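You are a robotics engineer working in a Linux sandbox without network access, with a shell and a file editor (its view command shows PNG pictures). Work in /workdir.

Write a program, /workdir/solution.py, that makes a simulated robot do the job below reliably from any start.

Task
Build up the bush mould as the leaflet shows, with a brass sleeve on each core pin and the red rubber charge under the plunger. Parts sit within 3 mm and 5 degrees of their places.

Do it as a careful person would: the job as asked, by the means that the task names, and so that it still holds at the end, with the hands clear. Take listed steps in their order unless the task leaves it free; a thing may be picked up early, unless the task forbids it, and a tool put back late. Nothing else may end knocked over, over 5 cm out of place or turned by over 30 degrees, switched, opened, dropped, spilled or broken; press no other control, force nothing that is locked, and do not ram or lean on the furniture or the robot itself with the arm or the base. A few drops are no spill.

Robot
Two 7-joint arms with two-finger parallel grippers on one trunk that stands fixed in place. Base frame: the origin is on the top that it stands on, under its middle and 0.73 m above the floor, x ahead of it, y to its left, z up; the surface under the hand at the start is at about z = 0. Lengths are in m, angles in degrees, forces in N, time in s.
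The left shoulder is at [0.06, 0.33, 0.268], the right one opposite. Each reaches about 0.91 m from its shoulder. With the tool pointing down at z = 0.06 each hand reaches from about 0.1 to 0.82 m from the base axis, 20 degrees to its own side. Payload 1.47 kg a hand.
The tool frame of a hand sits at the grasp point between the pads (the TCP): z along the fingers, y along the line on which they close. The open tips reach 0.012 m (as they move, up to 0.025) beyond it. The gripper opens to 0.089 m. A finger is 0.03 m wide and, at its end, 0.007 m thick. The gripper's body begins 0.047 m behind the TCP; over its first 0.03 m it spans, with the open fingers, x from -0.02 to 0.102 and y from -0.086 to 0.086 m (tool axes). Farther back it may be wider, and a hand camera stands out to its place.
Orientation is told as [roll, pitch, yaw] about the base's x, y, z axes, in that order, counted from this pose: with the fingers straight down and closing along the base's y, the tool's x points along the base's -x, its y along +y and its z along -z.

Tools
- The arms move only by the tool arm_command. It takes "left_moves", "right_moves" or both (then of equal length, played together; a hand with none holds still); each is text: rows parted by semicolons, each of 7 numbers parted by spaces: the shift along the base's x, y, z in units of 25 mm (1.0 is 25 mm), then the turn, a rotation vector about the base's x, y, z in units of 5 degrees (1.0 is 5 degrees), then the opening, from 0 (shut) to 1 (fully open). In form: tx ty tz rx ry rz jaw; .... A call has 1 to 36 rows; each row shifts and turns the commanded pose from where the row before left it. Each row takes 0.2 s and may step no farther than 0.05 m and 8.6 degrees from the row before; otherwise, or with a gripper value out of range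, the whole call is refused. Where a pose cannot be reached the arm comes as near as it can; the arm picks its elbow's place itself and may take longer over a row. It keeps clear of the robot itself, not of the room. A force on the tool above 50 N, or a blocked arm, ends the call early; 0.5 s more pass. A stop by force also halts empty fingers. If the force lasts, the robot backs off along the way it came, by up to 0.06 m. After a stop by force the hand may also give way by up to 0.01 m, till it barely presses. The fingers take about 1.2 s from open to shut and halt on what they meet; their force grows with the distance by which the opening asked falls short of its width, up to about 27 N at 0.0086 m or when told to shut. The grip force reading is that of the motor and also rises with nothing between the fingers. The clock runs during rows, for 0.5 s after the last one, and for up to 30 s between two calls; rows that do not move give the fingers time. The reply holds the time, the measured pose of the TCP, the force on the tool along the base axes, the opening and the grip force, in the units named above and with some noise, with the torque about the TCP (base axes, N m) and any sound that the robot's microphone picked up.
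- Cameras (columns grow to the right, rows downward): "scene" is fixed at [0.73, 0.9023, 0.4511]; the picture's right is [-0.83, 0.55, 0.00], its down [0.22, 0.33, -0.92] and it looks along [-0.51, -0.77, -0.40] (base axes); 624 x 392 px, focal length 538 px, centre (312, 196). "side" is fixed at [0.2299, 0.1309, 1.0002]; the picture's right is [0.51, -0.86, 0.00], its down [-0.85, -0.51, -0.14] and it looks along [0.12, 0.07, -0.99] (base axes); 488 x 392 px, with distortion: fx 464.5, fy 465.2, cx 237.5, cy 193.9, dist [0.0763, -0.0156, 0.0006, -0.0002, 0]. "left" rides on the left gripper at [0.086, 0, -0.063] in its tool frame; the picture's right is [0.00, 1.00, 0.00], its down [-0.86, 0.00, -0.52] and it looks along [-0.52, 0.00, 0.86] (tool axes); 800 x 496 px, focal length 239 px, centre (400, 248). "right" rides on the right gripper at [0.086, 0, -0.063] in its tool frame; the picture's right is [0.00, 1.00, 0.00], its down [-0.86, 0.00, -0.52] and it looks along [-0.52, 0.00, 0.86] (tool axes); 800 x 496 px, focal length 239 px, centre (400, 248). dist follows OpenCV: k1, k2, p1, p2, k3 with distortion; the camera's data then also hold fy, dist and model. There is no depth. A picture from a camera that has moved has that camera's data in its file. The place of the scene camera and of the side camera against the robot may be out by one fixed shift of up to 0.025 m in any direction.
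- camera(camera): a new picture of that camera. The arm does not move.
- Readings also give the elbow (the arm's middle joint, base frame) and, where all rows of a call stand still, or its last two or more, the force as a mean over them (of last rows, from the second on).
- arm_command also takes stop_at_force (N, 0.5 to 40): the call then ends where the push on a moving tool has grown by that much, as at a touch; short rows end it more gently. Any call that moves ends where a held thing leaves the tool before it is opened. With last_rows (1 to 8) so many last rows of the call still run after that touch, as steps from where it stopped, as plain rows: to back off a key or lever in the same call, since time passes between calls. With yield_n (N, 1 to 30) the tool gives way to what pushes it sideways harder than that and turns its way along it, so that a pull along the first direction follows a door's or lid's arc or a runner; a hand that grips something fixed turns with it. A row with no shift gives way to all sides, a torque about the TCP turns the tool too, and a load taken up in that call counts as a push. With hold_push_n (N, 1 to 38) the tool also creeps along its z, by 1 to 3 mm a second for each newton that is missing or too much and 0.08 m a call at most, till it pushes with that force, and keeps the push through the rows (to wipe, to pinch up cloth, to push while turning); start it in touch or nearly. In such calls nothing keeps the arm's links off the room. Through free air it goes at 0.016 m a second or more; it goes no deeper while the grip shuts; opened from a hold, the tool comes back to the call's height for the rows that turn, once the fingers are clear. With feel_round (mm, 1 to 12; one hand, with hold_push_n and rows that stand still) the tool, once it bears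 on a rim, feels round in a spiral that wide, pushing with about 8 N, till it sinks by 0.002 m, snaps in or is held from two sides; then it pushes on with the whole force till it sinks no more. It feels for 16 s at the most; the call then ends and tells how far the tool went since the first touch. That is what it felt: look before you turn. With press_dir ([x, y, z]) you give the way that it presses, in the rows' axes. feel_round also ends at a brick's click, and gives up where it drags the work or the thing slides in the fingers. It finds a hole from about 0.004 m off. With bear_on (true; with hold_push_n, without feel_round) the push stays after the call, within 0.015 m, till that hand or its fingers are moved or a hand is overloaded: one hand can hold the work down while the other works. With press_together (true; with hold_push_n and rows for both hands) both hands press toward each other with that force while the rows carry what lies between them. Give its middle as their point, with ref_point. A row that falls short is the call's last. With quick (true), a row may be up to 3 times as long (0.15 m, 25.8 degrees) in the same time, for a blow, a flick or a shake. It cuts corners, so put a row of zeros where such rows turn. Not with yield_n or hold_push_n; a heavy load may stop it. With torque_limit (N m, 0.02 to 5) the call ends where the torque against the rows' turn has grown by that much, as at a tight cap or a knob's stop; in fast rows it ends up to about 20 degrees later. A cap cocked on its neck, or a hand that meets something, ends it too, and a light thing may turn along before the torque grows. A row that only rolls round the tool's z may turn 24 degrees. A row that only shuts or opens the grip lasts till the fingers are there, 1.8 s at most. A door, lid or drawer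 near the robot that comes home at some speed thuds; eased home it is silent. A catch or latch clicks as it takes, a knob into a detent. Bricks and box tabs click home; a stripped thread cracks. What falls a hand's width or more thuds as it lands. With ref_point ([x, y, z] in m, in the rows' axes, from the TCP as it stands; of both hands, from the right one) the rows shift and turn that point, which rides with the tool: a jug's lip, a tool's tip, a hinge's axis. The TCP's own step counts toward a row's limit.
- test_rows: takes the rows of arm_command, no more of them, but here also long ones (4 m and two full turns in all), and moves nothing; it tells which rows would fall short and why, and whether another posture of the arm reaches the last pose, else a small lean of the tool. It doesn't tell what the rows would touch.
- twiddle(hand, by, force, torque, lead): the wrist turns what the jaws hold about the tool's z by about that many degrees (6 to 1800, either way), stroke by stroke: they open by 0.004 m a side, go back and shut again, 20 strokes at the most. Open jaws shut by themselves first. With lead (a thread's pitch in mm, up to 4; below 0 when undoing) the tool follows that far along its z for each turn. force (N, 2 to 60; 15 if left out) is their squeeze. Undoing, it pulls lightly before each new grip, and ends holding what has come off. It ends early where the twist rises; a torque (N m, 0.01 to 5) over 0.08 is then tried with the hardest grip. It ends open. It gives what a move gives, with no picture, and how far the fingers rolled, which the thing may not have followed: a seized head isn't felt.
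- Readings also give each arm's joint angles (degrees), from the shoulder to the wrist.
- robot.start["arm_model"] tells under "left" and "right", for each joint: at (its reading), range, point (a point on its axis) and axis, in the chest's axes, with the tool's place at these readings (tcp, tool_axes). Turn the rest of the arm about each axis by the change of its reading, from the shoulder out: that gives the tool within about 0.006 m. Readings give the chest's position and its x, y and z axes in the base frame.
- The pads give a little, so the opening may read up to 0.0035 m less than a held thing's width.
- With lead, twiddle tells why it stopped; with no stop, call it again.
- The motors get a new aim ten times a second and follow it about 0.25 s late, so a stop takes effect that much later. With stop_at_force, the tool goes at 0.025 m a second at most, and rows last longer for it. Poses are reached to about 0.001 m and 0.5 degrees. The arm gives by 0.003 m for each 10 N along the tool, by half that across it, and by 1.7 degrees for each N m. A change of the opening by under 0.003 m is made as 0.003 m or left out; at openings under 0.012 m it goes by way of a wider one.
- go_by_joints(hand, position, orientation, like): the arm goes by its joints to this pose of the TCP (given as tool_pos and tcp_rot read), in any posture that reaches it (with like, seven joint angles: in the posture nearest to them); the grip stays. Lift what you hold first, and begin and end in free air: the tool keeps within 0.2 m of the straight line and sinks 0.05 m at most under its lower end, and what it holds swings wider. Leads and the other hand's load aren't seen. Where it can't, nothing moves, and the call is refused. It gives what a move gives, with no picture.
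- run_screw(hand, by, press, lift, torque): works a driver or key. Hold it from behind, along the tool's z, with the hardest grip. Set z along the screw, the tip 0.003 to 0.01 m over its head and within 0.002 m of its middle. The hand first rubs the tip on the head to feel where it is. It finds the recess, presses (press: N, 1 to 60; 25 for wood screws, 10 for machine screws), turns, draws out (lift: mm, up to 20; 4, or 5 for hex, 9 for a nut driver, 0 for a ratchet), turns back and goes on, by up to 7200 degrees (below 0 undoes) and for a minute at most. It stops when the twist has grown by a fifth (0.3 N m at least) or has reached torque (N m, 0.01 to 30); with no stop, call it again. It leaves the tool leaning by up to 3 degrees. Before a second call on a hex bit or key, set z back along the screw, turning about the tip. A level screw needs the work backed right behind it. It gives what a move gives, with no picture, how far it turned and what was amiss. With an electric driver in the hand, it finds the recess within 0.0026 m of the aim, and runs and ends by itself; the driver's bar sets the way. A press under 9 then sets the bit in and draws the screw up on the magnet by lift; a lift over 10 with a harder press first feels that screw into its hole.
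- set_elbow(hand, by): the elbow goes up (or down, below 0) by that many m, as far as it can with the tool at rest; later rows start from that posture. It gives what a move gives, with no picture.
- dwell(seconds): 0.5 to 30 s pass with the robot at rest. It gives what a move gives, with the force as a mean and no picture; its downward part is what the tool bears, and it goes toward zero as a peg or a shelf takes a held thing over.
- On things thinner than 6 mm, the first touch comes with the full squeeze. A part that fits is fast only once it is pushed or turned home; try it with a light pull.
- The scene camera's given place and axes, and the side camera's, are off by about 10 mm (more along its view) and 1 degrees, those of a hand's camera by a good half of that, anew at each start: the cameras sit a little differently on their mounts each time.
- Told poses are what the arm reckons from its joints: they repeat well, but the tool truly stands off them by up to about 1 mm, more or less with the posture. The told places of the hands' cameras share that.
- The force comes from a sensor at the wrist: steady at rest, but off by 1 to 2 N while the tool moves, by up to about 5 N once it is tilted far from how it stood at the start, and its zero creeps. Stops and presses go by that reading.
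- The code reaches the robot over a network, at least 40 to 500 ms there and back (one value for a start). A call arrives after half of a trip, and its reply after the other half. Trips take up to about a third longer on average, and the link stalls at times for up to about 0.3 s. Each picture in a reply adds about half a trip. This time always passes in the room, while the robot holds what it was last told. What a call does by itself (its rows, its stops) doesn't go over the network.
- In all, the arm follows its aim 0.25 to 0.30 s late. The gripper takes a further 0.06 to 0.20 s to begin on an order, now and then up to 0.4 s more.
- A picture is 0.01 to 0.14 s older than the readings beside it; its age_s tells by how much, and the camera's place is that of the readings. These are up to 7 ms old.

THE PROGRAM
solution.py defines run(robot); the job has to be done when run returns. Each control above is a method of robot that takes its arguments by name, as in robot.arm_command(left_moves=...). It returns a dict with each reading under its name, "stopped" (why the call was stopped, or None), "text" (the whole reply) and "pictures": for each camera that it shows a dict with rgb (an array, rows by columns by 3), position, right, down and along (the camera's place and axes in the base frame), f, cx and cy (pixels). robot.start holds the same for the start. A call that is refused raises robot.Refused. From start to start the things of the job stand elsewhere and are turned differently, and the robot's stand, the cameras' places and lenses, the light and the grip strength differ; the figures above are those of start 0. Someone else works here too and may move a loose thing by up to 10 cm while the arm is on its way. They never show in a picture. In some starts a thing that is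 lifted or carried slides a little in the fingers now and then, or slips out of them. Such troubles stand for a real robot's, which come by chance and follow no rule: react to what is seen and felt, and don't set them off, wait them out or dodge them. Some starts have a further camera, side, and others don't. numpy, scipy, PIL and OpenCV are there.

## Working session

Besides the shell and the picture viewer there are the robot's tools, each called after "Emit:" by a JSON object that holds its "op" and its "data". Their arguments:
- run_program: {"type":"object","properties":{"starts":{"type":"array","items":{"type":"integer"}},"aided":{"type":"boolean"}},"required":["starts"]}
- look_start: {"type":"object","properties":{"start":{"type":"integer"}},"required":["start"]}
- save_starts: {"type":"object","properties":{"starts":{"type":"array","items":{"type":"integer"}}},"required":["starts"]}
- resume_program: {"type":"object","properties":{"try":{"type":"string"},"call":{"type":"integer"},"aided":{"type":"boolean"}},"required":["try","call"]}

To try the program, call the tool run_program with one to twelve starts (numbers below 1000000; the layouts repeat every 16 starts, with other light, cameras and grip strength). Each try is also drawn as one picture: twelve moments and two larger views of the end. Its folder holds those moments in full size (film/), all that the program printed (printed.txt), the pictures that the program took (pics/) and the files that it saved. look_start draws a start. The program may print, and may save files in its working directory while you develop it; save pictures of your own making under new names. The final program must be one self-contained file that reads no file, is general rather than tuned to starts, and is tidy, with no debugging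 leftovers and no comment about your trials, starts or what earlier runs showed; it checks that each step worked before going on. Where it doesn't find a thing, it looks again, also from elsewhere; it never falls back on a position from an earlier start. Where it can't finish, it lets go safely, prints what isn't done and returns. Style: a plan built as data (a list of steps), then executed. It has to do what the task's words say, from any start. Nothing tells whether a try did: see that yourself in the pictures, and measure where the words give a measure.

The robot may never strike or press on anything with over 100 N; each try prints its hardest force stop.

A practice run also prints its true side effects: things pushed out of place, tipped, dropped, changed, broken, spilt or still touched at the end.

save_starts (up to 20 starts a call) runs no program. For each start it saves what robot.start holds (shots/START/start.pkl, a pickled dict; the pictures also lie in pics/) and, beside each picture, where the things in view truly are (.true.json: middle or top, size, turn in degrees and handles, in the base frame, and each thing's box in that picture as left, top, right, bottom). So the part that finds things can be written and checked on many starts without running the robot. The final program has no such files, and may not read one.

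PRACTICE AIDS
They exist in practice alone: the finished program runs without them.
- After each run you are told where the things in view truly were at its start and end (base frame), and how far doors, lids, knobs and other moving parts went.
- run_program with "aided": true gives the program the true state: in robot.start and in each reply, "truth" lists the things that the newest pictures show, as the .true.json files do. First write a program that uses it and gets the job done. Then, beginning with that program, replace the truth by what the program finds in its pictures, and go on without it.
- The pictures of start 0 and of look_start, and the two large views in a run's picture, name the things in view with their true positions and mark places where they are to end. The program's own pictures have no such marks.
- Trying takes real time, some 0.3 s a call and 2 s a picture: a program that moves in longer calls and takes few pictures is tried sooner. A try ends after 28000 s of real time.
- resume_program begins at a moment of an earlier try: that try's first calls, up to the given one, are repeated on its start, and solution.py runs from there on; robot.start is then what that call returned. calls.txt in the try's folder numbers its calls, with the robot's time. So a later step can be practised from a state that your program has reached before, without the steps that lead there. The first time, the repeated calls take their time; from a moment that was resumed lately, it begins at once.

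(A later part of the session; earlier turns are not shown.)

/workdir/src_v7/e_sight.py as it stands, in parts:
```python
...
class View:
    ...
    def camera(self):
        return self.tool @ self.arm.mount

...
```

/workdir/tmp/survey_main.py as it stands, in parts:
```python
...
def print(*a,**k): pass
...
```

View /workdir/tmp/a.png

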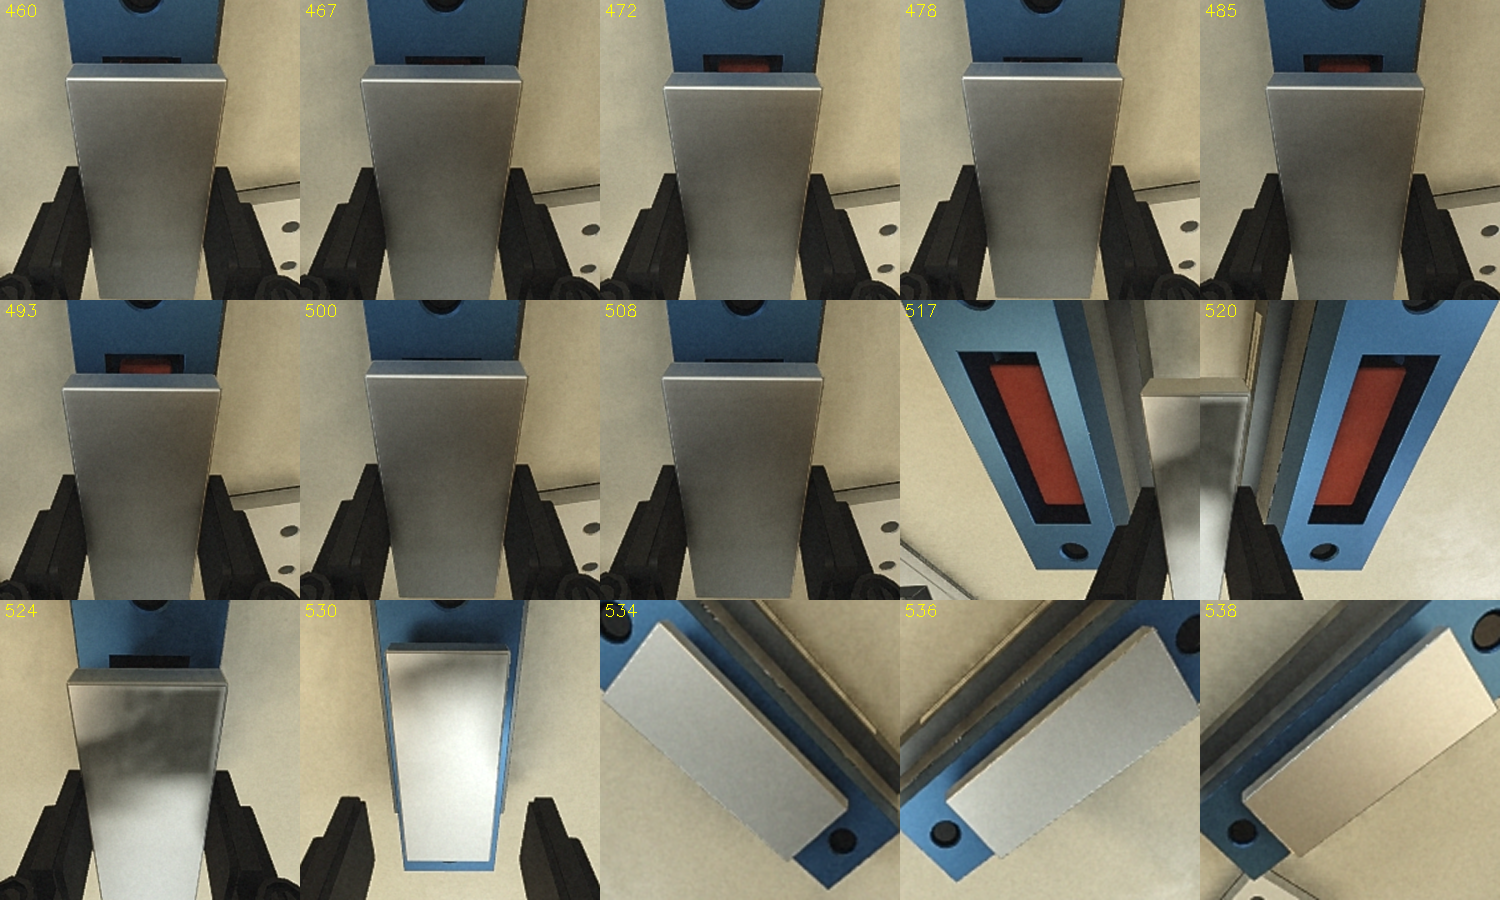

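```bash
cd /workdir && grep -n "def straight" -A28 solution.py | head -70; grep -n "def follow" -A34 solution.py | head -90; grep -n "def align" -A16 solution.py
cat > solution.py <<'EOF'
import numpy as np
def brief(r):
    print({k: np.round(r[k],4).tolist() for k in ("left_tool_pos","left_tcp_rot","left_ft_force","left_ft_torque","left_gripper_width")}, r.get("stopped"))
def truth(r):
    for t in r.get("truth", []):
        s = str(t)
        if any(n in s for n in ("plunger","transfer pot","mould base","charge")): print(s[:330])
def run(robot):
    brief(robot.start)
    truth(robot.camera(camera="left")); 
    r = robot.arm_command(left_moves=";".join(["0 0 -0.02 0 0 0 0"]*14), stop_at_force=3)
    brief(r); print(r["text"][:600])
    brief(robot.dwell(seconds=1))
    truth(robot.camera(camera="left"))
    robot.camera(camera="scene")
EOF
```

```text
152:def straight_edges(shape):
153-    if shape is LEAFLET:
154-        return ([(on_leaflet(-0.2, up), on_leaflet(0.2, up)) for up in LEAFLET_RULES]
155-                + [(on_leaflet(x, 0.009), on_leaflet(x, 0.27)) for x in (-0.21, -0.201, 0, 0.201, 0.21)])
156-    boxes = shape.boxes + ((shape.pocket + (shape.height, shape.height),) if shape.pocket else ())
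157-    edges = []
158-    for length, width, bottom, top in boxes:
159-        ends = np.unique(corners((-length / 2, -width / 2, bottom), (length / 2, width / 2, top)), axis=0)
160-        edges += [(a, b) for a, b in itertools.combinations(ends, 2) if np.count_nonzero(a != b) == 1]
161-    return edges
162-
163-
164-def along_edges(edges, step):
165-    """Points along straight edges, and the edges' directions there."""
166-    points = [spaced(a, b, step) for a, b in edges]
167-    return (np.vstack([(row[1:] + row[:-1]) / 2 for row in points]),
168-            np.vstack([unit(np.diff(row, axis=0)) for row in points]))
169-
170-
171-def along_loop(loop, step):
172-    """Evenly spaced points along a closed line, and its directions there."""
173-    loop = np.vstack([loop, loop[:1]])
174-    run = np.r_[0, np.cumsum(np.linalg.norm(np.diff(loop, axis=0), axis=1))]
175-    at = np.linspace(0, run[-1], max(10, int(run[-1] / step)), endpoint=False) + 1e-6
176-    segment = np.searchsorted(run, at) - 1
177-    directions = unit(loop[segment + 1] - loop[segment])
178-    return loop[segment] + directions * (at - run[segment])[:, None], directions
179-
180-
--
531:    def straight(self, goal, step=0.02, **options):
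532-        """Moves along a straight line, by about a step each row."""
533-        turn = Rotation.from_matrix(goal[:3, :3] @ self.tool[:3, :3].T).as_rotvec()
534-        shift = goal[:3, 3] - self.tool[:3, 3]
535-        count = int(max(np.linalg.norm(shift) / step, np.degrees(np.linalg.norm(turn)) / 5)) + 1
536-        path = []
537-        for share in np.arange(1, count + 1) / count:
538-            tool = twist(np.r_[0, 0, 0, share * turn]) @ self.tool
539-            tool[:3, 3] = self.tool[:3, 3] + share * shift
540-            path.append(tool)
541-        return self.follow(path, **options)
542-
543-    def by_joints(self, goal):
544-        """Goes to a pose in the elbow-up posture, if the robot finds a way."""
545-        angles, _ = self.postures(goal)
546-        turn = Rotation.from_matrix((goal @ DOWN)[:3, :3]).as_euler("xyz", degrees=True)
547-        self.order(self.robot.go_by_joints, hand=self.name, position=goal[:3, 3].tolist(), orientation=turn.tolist(),
548-                   like=angles[0].tolist())
549-
550-    def lift_elbow(self):
551-        """Brings the elbow back up if it has swung aside."""
552-        if abs(self.angles[2]) > 25:
553-            self.order(self.robot.set_elbow, hand=self.name, by=0.1)
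554-
555-    def unwind(self):
556-        """Takes the hand high and near the shoulder, and from there into the parked posture."""
557-        bearing, radius, _, *turn = self.to_polar(self.tool)
558-        if not (self.straight(shifted(self.tool, z=0.1))
559-                or self.straight(self.from_polar(bearing, min(radius, 0.35), 0.42, *turn))):
521:    def follow(self, path, **options):
522-        """Moves through the poses of a path; gives the reason if it was stopped."""
523-        rows = self.rows(path + [path[-1]] * 2)
524-        for first in range(0, len(rows), ROWS_A_CALL):
525-            moves = {self.name + "_moves": ";".join(rows[first:first + ROWS_A_CALL])}
526-            stopped = self.order(self.robot.arm_command, **moves, **options)
527-            if stopped:
528-                return stopped
529-        return None
530-
531-    def straight(self, goal, step=0.02, **options):
532-        """Moves along a straight line, by about a step each row."""
533-        turn = Rotation.from_matrix(goal[:3, :3] @ self.tool[:3, :3].T).as_rotvec()
534-        shift = goal[:3, 3] - self.tool[:3, 3]
535-        count = int(max(np.linalg.norm(shift) / step, np.degrees(np.linalg.norm(turn)) / 5)) + 1
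536-        path = []
537-        for share in np.arange(1, count + 1) / count:
538-            tool = twist(np.r_[0, 0, 0, share * turn]) @ self.tool
539-            tool[:3, 3] = self.tool[:3, 3] + share * shift
540-            path.append(tool)
541-        return self.follow(path, **options)
542-
543-    def by_joints(self, goal):
544-        """Goes to a pose in the elbow-up posture, if the robot finds a way."""
545-        angles, _ = self.postures(goal)
546-        turn = Rotation.from_matrix((goal @ DOWN)[:3, :3]).as_euler("xyz", degrees=True)
547-        self.order(self.robot.go_by_joints, hand=self.name, position=goal[:3, 3].tolist(), orientation=turn.tolist(),
548-                   like=angles[0].tolist())
549-
550-    def lift_elbow(self):
551-        """Brings the elbow back up if it has swung aside."""
552-        if abs(self.angles[2]) > 25:
553-            self.order(self.robot.set_elbow, hand=self.name, by=0.1)
554-
555-    def unwind(self):
--
1426:    def follow(self, path):
1427-        self.heed(self.arm.follow(path))
1428-
1429-    def go(self, goal, roughly=False):
1430-        """Takes the hand at work along a free route to a pose."""
1431-        arm = self.arm
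1432-        self.rise()
1433-        arm.lift_elbow()
1434-        if arm.fell_short or arm.twisted:
1435-            arm.unwind()
1436-        if not arm.held and arm.opening > arm.jaw * FULL_OPENING + 0.005:
1437-            self.follow([arm.tool])
1438-        path = self.route(goal)
1439-        if path is None:
1440-            raise Setback("there is no free route")
1441-        self.follow(path)
1442-        arm.fell_short = distance(arm.tool, goal) > 0.004 or angle_between(arm.tool, goal) > 2.5
1443-        if arm.fell_short and not roughly:
1444-            raise Setback("the hand didn't get where it was sent")
1445-
1446-    def creep(self, goal, step=0.005):
1447-        """A straight move that ends at the first touch."""
1448-        self.heed(self.arm.straight(goal, step, stop_at_force=5))
1449-
1450-    def align(self, goal):
1451-        """Brings the tool closely to a pose; it comes in the same way each time, so that the joints' play repeats."""
1452-        arm = self.arm
1453-        away = shifted(goal, *1.2 * MM * unit(np.cross((0, 0, 1), goal[:3, 3] - arm.shoulder))[:2], 3 * MM)
1454-        for _ in range(3):
1455-            if np.linalg.norm((arm.tool - goal)[:2, 3]) < 0.45 * MM and angle_between(arm.tool, goal) < 0.6:
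1456-                return
1457-            self.follow([away, away, goal])
1458-
1459-    def rise(self):
1460-        """Lifts the hand till it and its load are clear of everything on the bench."""
1450:    def align(self, goal):
1451-        """Brings the tool closely to a pose; it comes in the same way each time, so that the joints' play repeats."""
1452-        arm = self.arm
1453-        away = shifted(goal, *1.2 * MM * unit(np.cross((0, 0, 1), goal[:3, 3] - arm.shoulder))[:2], 3 * MM)
1454-        for _ in range(3):
1455-            if np.linalg.norm((arm.tool - goal)[:2, 3]) < 0.45 * MM and angle_between(arm.tool, goal) < 0.6:
1456-                return
1457-            self.follow([away, away, goal])
1458-
1459-    def rise(self):
1460-        """Lifts the hand till it and its load are clear of everything on the bench."""
1461-        arm = self.arm
1462-        height = TRAVEL_HEIGHT - min(lowest_tip(arm.tool, 0.02), arm.load.bottom if arm.held else np.inf)
1463-        if height > 0.003:
1464-            way = self.room(arm).way_up(arm.tool, arm.opening, max(height, 0.012))[0]
1465-            self.follow([shifted(arm.tool, z=0.002), shifted(arm.tool, z=0.006)] + way)
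1466-
```

Emit:
{"op": "resume_program", "data": {"try": "035_start91", "call": 372, "aided": true}}

```text
start 91: the program ran to its end; ended at 774 s after 5 calls; force stops 0; side effects: tm ram is still touched; picture: runs/036_start91/film.png
truly, at the start (base frame, m): mould base middle [0.38, 0.252, 0.014], turned 29.0 degrees; core pin middle [0.311, 0.128, 0.026], turned 131.0 degrees; core pin middle [0.279, 0.101, 0.026], turned 131.0 degrees; core pin middle [0.248, 0.073, 0.026], turned 131.0 degrees; guide pin middle [0.331, 0.084, 0.036], turned 131.0 degrees; guide pin middle [0.288, 0.047, 0.036], turned 131.0 degrees; brass sleeve middle [0.489, 0.185, 0.013], turned -124.0 degrees; brass sleeve middle [0.095, 0.155, 0.013], turned -171.0 degrees; brass sleeve middle [0.422, 0.072, 0.013], turned -64.0 degrees; cavity plate middle [0.54, 0.393, 0.013], turned -127.0 degrees; transfer pot middle [0.615, 0.273, 0.012], turned -126.0 degrees; rubber charge middle [0.355, 0.377, 0.006], turned -163.0 degrees; mould plunger middle [0.433, 0.538, 0.014], turned -108.0 degrees; mould leaflet middle [0.657, 0.055, 0.133], turned -133.0 degrees; pin block middle [0.295, 0.083, 0.009], turned -139.0 degrees; rubber puck middle [0.583, 0.548, 0.006], turned 135.0 degrees
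truly, at the end (base frame, m): mould base middle [0.38, 0.252, 0.014], turned 29.0 degrees; core pin middle [0.35, 0.236, 0.032], turned 153.0 degrees; core pin middle [0.38, 0.252, 0.032], turned 179.0 degrees; core pin middle [0.41, 0.269, 0.032], turned 177.0 degrees; guide pin middle [0.32, 0.219, 0.042], turned 106.0 degrees; guide pin middle [0.44, 0.286, 0.042], turned 178.0 degrees; brass sleeve middle [0.38, 0.253, 0.041], turned 7.0 degrees; brass sleeve middle [0.41, 0.269, 0.041], turned -67.0 degrees; brass sleeve middle [0.351, 0.236, 0.041], turned -34.0 degrees; cavity plate middle [0.38, 0.253, 0.041], turned -151.0 degrees; transfer pot middle [0.38, 0.253, 0.066], turned 29.0 degrees; rubber charge middle [0.381, 0.253, 0.066], turned -151.0 degrees; mould plunger middle [0.38, 0.253, 0.088], turned -151.0 degrees; pin block middle [0.294, 0.083, 0.009], turned -139.0 degrees; mould leaflet middle [0.657, 0.055, 0.133], turned -133.0 degrees; rubber puck middle [0.626, 0.506, 0.006], turned 135.0 degrees
{'left_tool_pos': [0.3799, 0.2526, 0.1188], 'left_tcp_rot': [0.0, -0.2, -150.8], 'left_ft_force': [-0.1, 0.4, -2.1], 'left_ft_torque': [-0.04, 0.0, 0.0], 'left_gripper_width': 0.042} None
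{'name': 'mould base', 'centre': [0.38, 0.252, 0.014], 'size': [0.17, 0.08, 0.028], 'yaw': 29.0, 'tilt': 0, 'foot_top_z': [0.0, 0.028]}
{'name': 'transfer pot', 'centre': [0.38, 0.253, 0.066], 'size': [0.17, 0.054, 0.024], 'yaw': 29.0, 'tilt': 0, 'foot_top_z': [0.054, 0.078]}
{'name': 'rubber charge', 'centre': [0.38, 0.253, 0.066], 'size': [0.078, 0.022, 0.011], 'yaw': -151.0, 'tilt': 0, 'foot_top_z': [0.06, 0.071]}
{'name': 'mould plunger', 'centre': [0.38, 0.253, 0.094], 'size': [0.104, 0.042, 0.027], 'yaw': -151.0, 'tilt': 0, 'foot_top_z': [0.081, 0.108]}
{'left_tool_pos': [0.3795, 0.2525, 0.112], 'left_tcp_rot': [0.0, -0.2, -150.8], 'left_ft_force': [0.0, 0.6, -2.2], 'left_ft_torque': [-0.03, 0.03, 0.0], 'left_gripper_width': 0.042} None
time_s: 772.4
left_tool_pos: [0.3795, 0.2525, 0.112]
left_tcp_rot: [0.0, -0.2, -150.8]
left_ft_force: [0.0, 0.6, -2.2]
left_ft_torque: [-0.03, 0.03, 0.0]
left_gripper_width: 0.042
left_grasp_force: 27.2
left_joint angles: [14.5, -16.3, -1.0, 154.7, -0.2, 41.7, 42.9]
left_elbow: [0.03, 0.3388, 0.5639]
right_tool_pos: [0.3112, -0.3977, 0.4001]
right_tcp_rot: [0.2, -0.2, 165.0]
right_ft_force: [0.4, 0.0, 0.0]
right_ft_torque: [-0.01, 0.07, -0.01]
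right_gripper_width: 0.0133
right_grasp_force: 0.0
right_joint angles: [-14.3, -39.4, -0.3, 122.3, -0.4, 97.3, 0.4]
right_elbow: [-0.081, -0.294, 0.528]
{'left_tool_pos': [0.3794, 0.2525, 0.112], 'left_tcp_rot': [0.0, -0.2, -150.8], 'left_ft_force': [0.1, 0.3, -2.1], 'left_ft_torque': [-0.04, 0.03, -0.01], 'left_gripper_width': 0.042} None
{'name': 'mould base', 'centre': [0.38, 0.252, 0.014], 'size': [0.17, 0.08, 0.028], 'yaw': 29.0, 'tilt': 0, 'foot_top_z': [0.0, 0.028]}
{'name': 'transfer pot', 'centre': [0.38, 0.253, 0.066], 'size': [0.17, 0.054, 0.024], 'yaw': 29.0, 'tilt': 0, 'foot_top_z': [0.054, 0.078]}
{'name': 'rubber charge', 'centre': [0.381, 0.253, 0.066], 'size': [0.078, 0.022, 0.011], 'yaw': -151.0, 'tilt': 0, 'foot_top_z': [0.06, 0.071]}
{'name': 'mould plunger', 'centre': [0.38, 0.253, 0.088], 'size': [0.104, 0.042, 0.027], 'yaw': -151.0, 'tilt': 0, 'foot_top_z': [0.074, 0.101]}
```

```bash
cd /workdir && sed -n 422,530p tmp/final_v2.py
cat > solution.py <<'EOF'
import numpy as np
def brief(r):
    print({k: np.round(r[k],4).tolist() for k in ("time_s","left_tool_pos","left_tcp_rot","left_ft_force","left_ft_torque","left_gripper_width")}, r.get("stopped"))
def truth(r):
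    for t in r.get("truth", []):
        s = str(t)
        if any(n in s for n in ("plunger","transfer pot","mould base","charge")): print(s[:330])
def run(robot):
    brief(robot.start); print(robot.start["text"][:400])
    brief(robot.dwell(seconds=1))
    truth(robot.camera(camera="left"))
    robot.camera(camera="scene")
EOF
```

```text
    @property
    def load(self):
        """The held thing where it now is."""
        return self.held and Thing(self.held.shape, self.tool @ self.hold)

    @property
    def grips(self):
        """Whether the held thing keeps the fingers apart."""
        return self.opening > self.held.shape.width - 0.0045

    @property
    def twisted(self):
        """Whether the arm has wound itself far out of its elbow-up posture."""
        return np.abs(self.angles - self.postures(self.tool)[0][0])[2::2].max() > 75

    def read(self, reply):
        roll, pitch, yaw = reply[self.name + "_tcp_rot"]
        self.tool = pose(*reply[self.name + "_tool_pos"], yaw, pitch, roll) @ DOWN
        self.angles = np.array(reply[self.name + "_joint angles"])
        self.opening = reply[self.name + "_gripper_width"]
        return reply["stopped"]

    def order(self, control, **arguments):
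        """Calls one of the robot's controls; gives the reason if it was stopped or refused."""
        try:
            return self.read(control(**arguments))
        except self.robot.Refused as refusal:
            return f"refused: {refusal}"

    def forward(self, angles):
        """Tool poses, joint points and joint axes for a batch of postures."""
        turns = np.radians(np.atleast_2d(angles) - self.model_angles)
        rotation, shift = np.tile(np.eye(3), (len(turns), 1, 1)), np.zeros((len(turns), 3))
        points, axes = [], []
        for point, axis, turn in zip(self.points, self.axes, turns.T):
            points.append(rotation @ point + shift)
            axes.append(rotation @ axis)
            rotation = rotation @ Rotation.from_rotvec(turn[:, None] * axis).as_matrix()
            shift = points[-1] - rotation @ point
        tools = np.tile(np.eye(4), (len(turns), 1, 1))
        tools[:, :3, :3] = rotation @ self.model_tool[:3, :3]
        tools[:, :3, 3] = rotation @ self.model_tool[:3, 3] + shift
        return tools, np.stack(points, 1), np.stack(axes, 1)

    def postures(self, tools):
        """Elbow-up postures for a batch of tool poses, and which of them are within reach and limits."""
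        tools = np.array(tools).reshape(-1, 4, 4)
        out = tools[:, :3, 3] - 0.25 * tools[:, :3, 2] - self.shoulder
        bearing = np.degrees(np.arctan2(out[:, 1], out[:, 0]))
        spin = wrap(np.degrees(np.arctan2(-tools[:, 0, 1], tools[:, 1, 1])) - bearing - 180)
        angles = np.tile([0.0, 0.0, 0.0, 130.0, 0.0, 55.0, 0.0], (len(tools), 1))
        angles[:, 0], angles[:, 6] = self.axes[0, 2] * bearing, -self.axes[0, 2] * spin
        moving = np.array([1, 1, 0, 1, 1, 1, 1])
        for _ in range(22):
            now, points, axes = self.forward(angles)
            turn = Rotation.from_matrix(tools[:, :3, :3] @ now[:, :3, :3].transpose(0, 2, 1)).as_rotvec()
            error = np.c_[tools[:, :3, 3] - now[:, :3, 3], 0.3 * turn]
            if np.abs(error).max() < 1e-4:
                break
            rates = np.concatenate([np.cross(axes, now[:, None, :3, 3] - points), 0.3 * axes], 2) * moving[:, None]
            damped = rates.transpose(0, 2, 1) @ rates + 5e-5 * np.eye(6)
            step = (rates @ np.linalg.solve(damped, error[..., None]))[..., 0]
            angles += np.degrees(step * np.minimum(1, 0.4 / (np.abs(step).max(1, keepdims=True) + 1e-9)))
        angles[:, 6] = wrap(angles[:, 6])
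        within = ((angles > JOINT_LOW) & (angles < JOINT_HIGH)).all(1)
        return angles, within & (np.linalg.norm(error, axis=1) < 0.5 * MM)

    def links(self, angles):
        """Balls (centres, radii) that cover the arm from its upper arm to its flange."""
        tools, points, _ = self.forward(angles)
        flange = tools[:, :3, 3] - 0.18 * tools[:, :3, 2]
        limbs = [(points[:, 1], points[:, 3], 0.075), (points[:, 3], points[:, 5], 0.068),
                 (points[:, 6] - 0.1 * tools[:, :3, 2], flange, 0.045)]
        shares = np.linspace(0, 1, 8)[1:]
        centres = [a + share * (b - a) for a, b, _ in limbs for share in shares]
        return np.stack(centres, 1), np.repeat([limb[2] for limb in limbs], len(shares))

    def to_polar(self, tool):
        """A tool pose as bearing, radius, height, spin, pitch and roll about the shoulder."""
        x, y = tool[:2, 3] - self.shoulder[:2]
        bearing = np.degrees(np.arctan2(y, x))
        local = (pose(yaw=-bearing) @ tool @ inverse(FACING_IN))[:3, :3]
        return np.r_[bearing, np.hypot(x, y), tool[2, 3], Rotation.from_matrix(local).as_euler("ZYX", degrees=True)]

    def from_polar(self, bearing, radius, z, spin=0.0, pitch=0.0, roll=0.0):
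        return pose(*self.shoulder[:2], yaw=bearing) @ pose(radius, 0, z, spin, pitch, roll) @ FACING_IN

    def rows(self, path):
        """The rows that lead from the present pose through the poses of a path."""
        rows, last = [], self.tool
        for tool in path:
            shift = (tool[:3, 3] - last[:3, 3]) / ROW_SHIFT
            turn = Rotation.from_matrix(tool[:3, :3] @ last[:3, :3].T).as_rotvec(degrees=True) / ROW_TURN
            count = int(max(np.linalg.norm(shift) / 1.9, np.linalg.norm(turn) / 1.65)) + 1
            rows += [" ".join(f"{value:.4f}" for value in [*shift / count, *turn / count, self.jaw])] * count
            last = tool
        return rows

    def follow(self, path, **options):
        """Moves through the poses of a path; gives the reason if it was stopped."""
        rows = self.rows(path + [path[-1]] * 2)
        for first in range(0, len(rows), ROWS_A_CALL):
            moves = {self.name + "_moves": ";".join(rows[first:first + ROWS_A_CALL])}
            stopped = self.order(self.robot.arm_command, **moves, **options)
            if stopped:
                return stopped
        return None
```

Emit:
{"op": "resume_program", "data": {"try": "035_start91", "call": 373, "aided": true}}

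```text
start 91: the program ran to its end; ended at 774 s after 3 calls; force stops 0; side effects: tm ram is still touched; picture: runs/037_start91/film.png
truly, at the start (base frame, m): mould base middle [0.38, 0.252, 0.014], turned 29.0 degrees; core pin middle [0.311, 0.128, 0.026], turned 131.0 degrees; core pin middle [0.279, 0.101, 0.026], turned 131.0 degrees; core pin middle [0.248, 0.073, 0.026], turned 131.0 degrees; guide pin middle [0.331, 0.084, 0.036], turned 131.0 degrees; guide pin middle [0.288, 0.047, 0.036], turned 131.0 degrees; brass sleeve middle [0.489, 0.185, 0.013], turned -124.0 degrees; brass sleeve middle [0.095, 0.155, 0.013], turned -171.0 degrees; brass sleeve middle [0.422, 0.072, 0.013], turned -64.0 degrees; cavity plate middle [0.54, 0.393, 0.013], turned -127.0 degrees; transfer pot middle [0.615, 0.273, 0.012], turned -126.0 degrees; rubber charge middle [0.355, 0.377, 0.006], turned -163.0 degrees; mould plunger middle [0.433, 0.538, 0.014], turned -108.0 degrees; mould leaflet middle [0.657, 0.055, 0.133], turned -133.0 degrees; pin block middle [0.295, 0.083, 0.009], turned -139.0 degrees; rubber puck middle [0.583, 0.548, 0.006], turned 135.0 degrees
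truly, at the end (base frame, m): mould base middle [0.38, 0.252, 0.014], turned 29.0 degrees; guide pin middle [0.44, 0.286, 0.042], turned 178.0 degrees; cavity plate middle [0.38, 0.253, 0.041], turned -151.0 degrees; transfer pot middle [0.38, 0.253, 0.066], turned 29.0 degrees; mould plunger middle [0.38, 0.253, 0.09], turned -151.0 degrees; pin block middle [0.294, 0.083, 0.009], turned -139.0 degrees; mould leaflet middle [0.657, 0.055, 0.133], turned -133.0 degrees; rubber puck middle [0.626, 0.506, 0.006], turned 135.0 degrees; rubber puck middle [0.668, 0.463, 0.006], turned 135.0 degrees; rubber puck middle [0.583, 0.548, 0.006], turned 135.0 degrees; thumb nut middle [0.732, 0.435, 0.009], turned 135.0 degrees; rubber puck middle [0.668, 0.547, 0.006], turned 135.0 degrees; rubber puck middle [0.71, 0.505, 0.006], turned 135.0 degrees; rubber puck middle [0.625, 0.59, 0.006], turned 135.0 degrees
{'time_s': 771.8, 'left_tool_pos': [0.3801, 0.2524, 0.1146], 'left_tcp_rot': [0.0, -0.2, -150.8], 'left_ft_force': [0.2, 0.3, -2.3], 'left_ft_torque': [-0.03, 0.05, -0.01], 'left_gripper_width': 0.042} stopped in row 12 (left hand): the force on the tool changed by as much as was asked; the commanded pose now lies on the row's line, as far along as the tool got
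time_s: 771.8
left_tool_pos: [0.3801, 0.2524, 0.1146]
left_tcp_rot: [0.0, -0.2, -150.8]
left_ft_force: [0.2, 0.3, -2.3]
left_ft_torque: [-0.03, 0.05, -0.01]
left_gripper_width: 0.042
left_grasp_force: 27.6
left_joint angles: [14.6, -16.6, -1.1, 154.5, -0.2, 42.3, 42.8]
left_elbow: [0.0282, 0.3391, 0.5639]
right_tool_pos: [0.3111, -0.3975, 0.4002]
right_tcp_rot: [0.2, -0.2, 165.0]
right_ft_force: [
{'time_s': 773.4, 'left_tool_pos': [0.3801, 0.2524, 0.1146], 'left_tcp_rot': [0.0, -0.2, -150.8], 'left_ft_force': [0.1, 0.3, -2.2], 'left_ft_torque': [-0.04, 0.03, -0.01], 'left_gripper_width': 0.042} None
{'name': 'mould base', 'centre': [0.38, 0.252, 0.014], 'size': [0.17, 0.08, 0.028], 'yaw': 29.0, 'tilt': 0, 'foot_top_z': [0.0, 0.028]}
{'name': 'transfer pot', 'centre': [0.38, 0.253, 0.066], 'size': [0.17, 0.054, 0.024], 'yaw': 29.0, 'tilt': 0, 'foot_top_z': [0.054, 0.078]}
{'name': 'rubber charge', 'centre': [0.381, 0.253, 0.066], 'size': [0.078, 0.022, 0.011], 'yaw': -151.0, 'tilt': 0, 'foot_top_z': [0.06, 0.071]}
{'name': 'mould plunger', 'centre': [0.38, 0.253, 0.09], 'size': [0.104, 0.042, 0.027], 'yaw': -151.0, 'tilt': 0, 'foot_top_z': [0.077, 0.104]}
```

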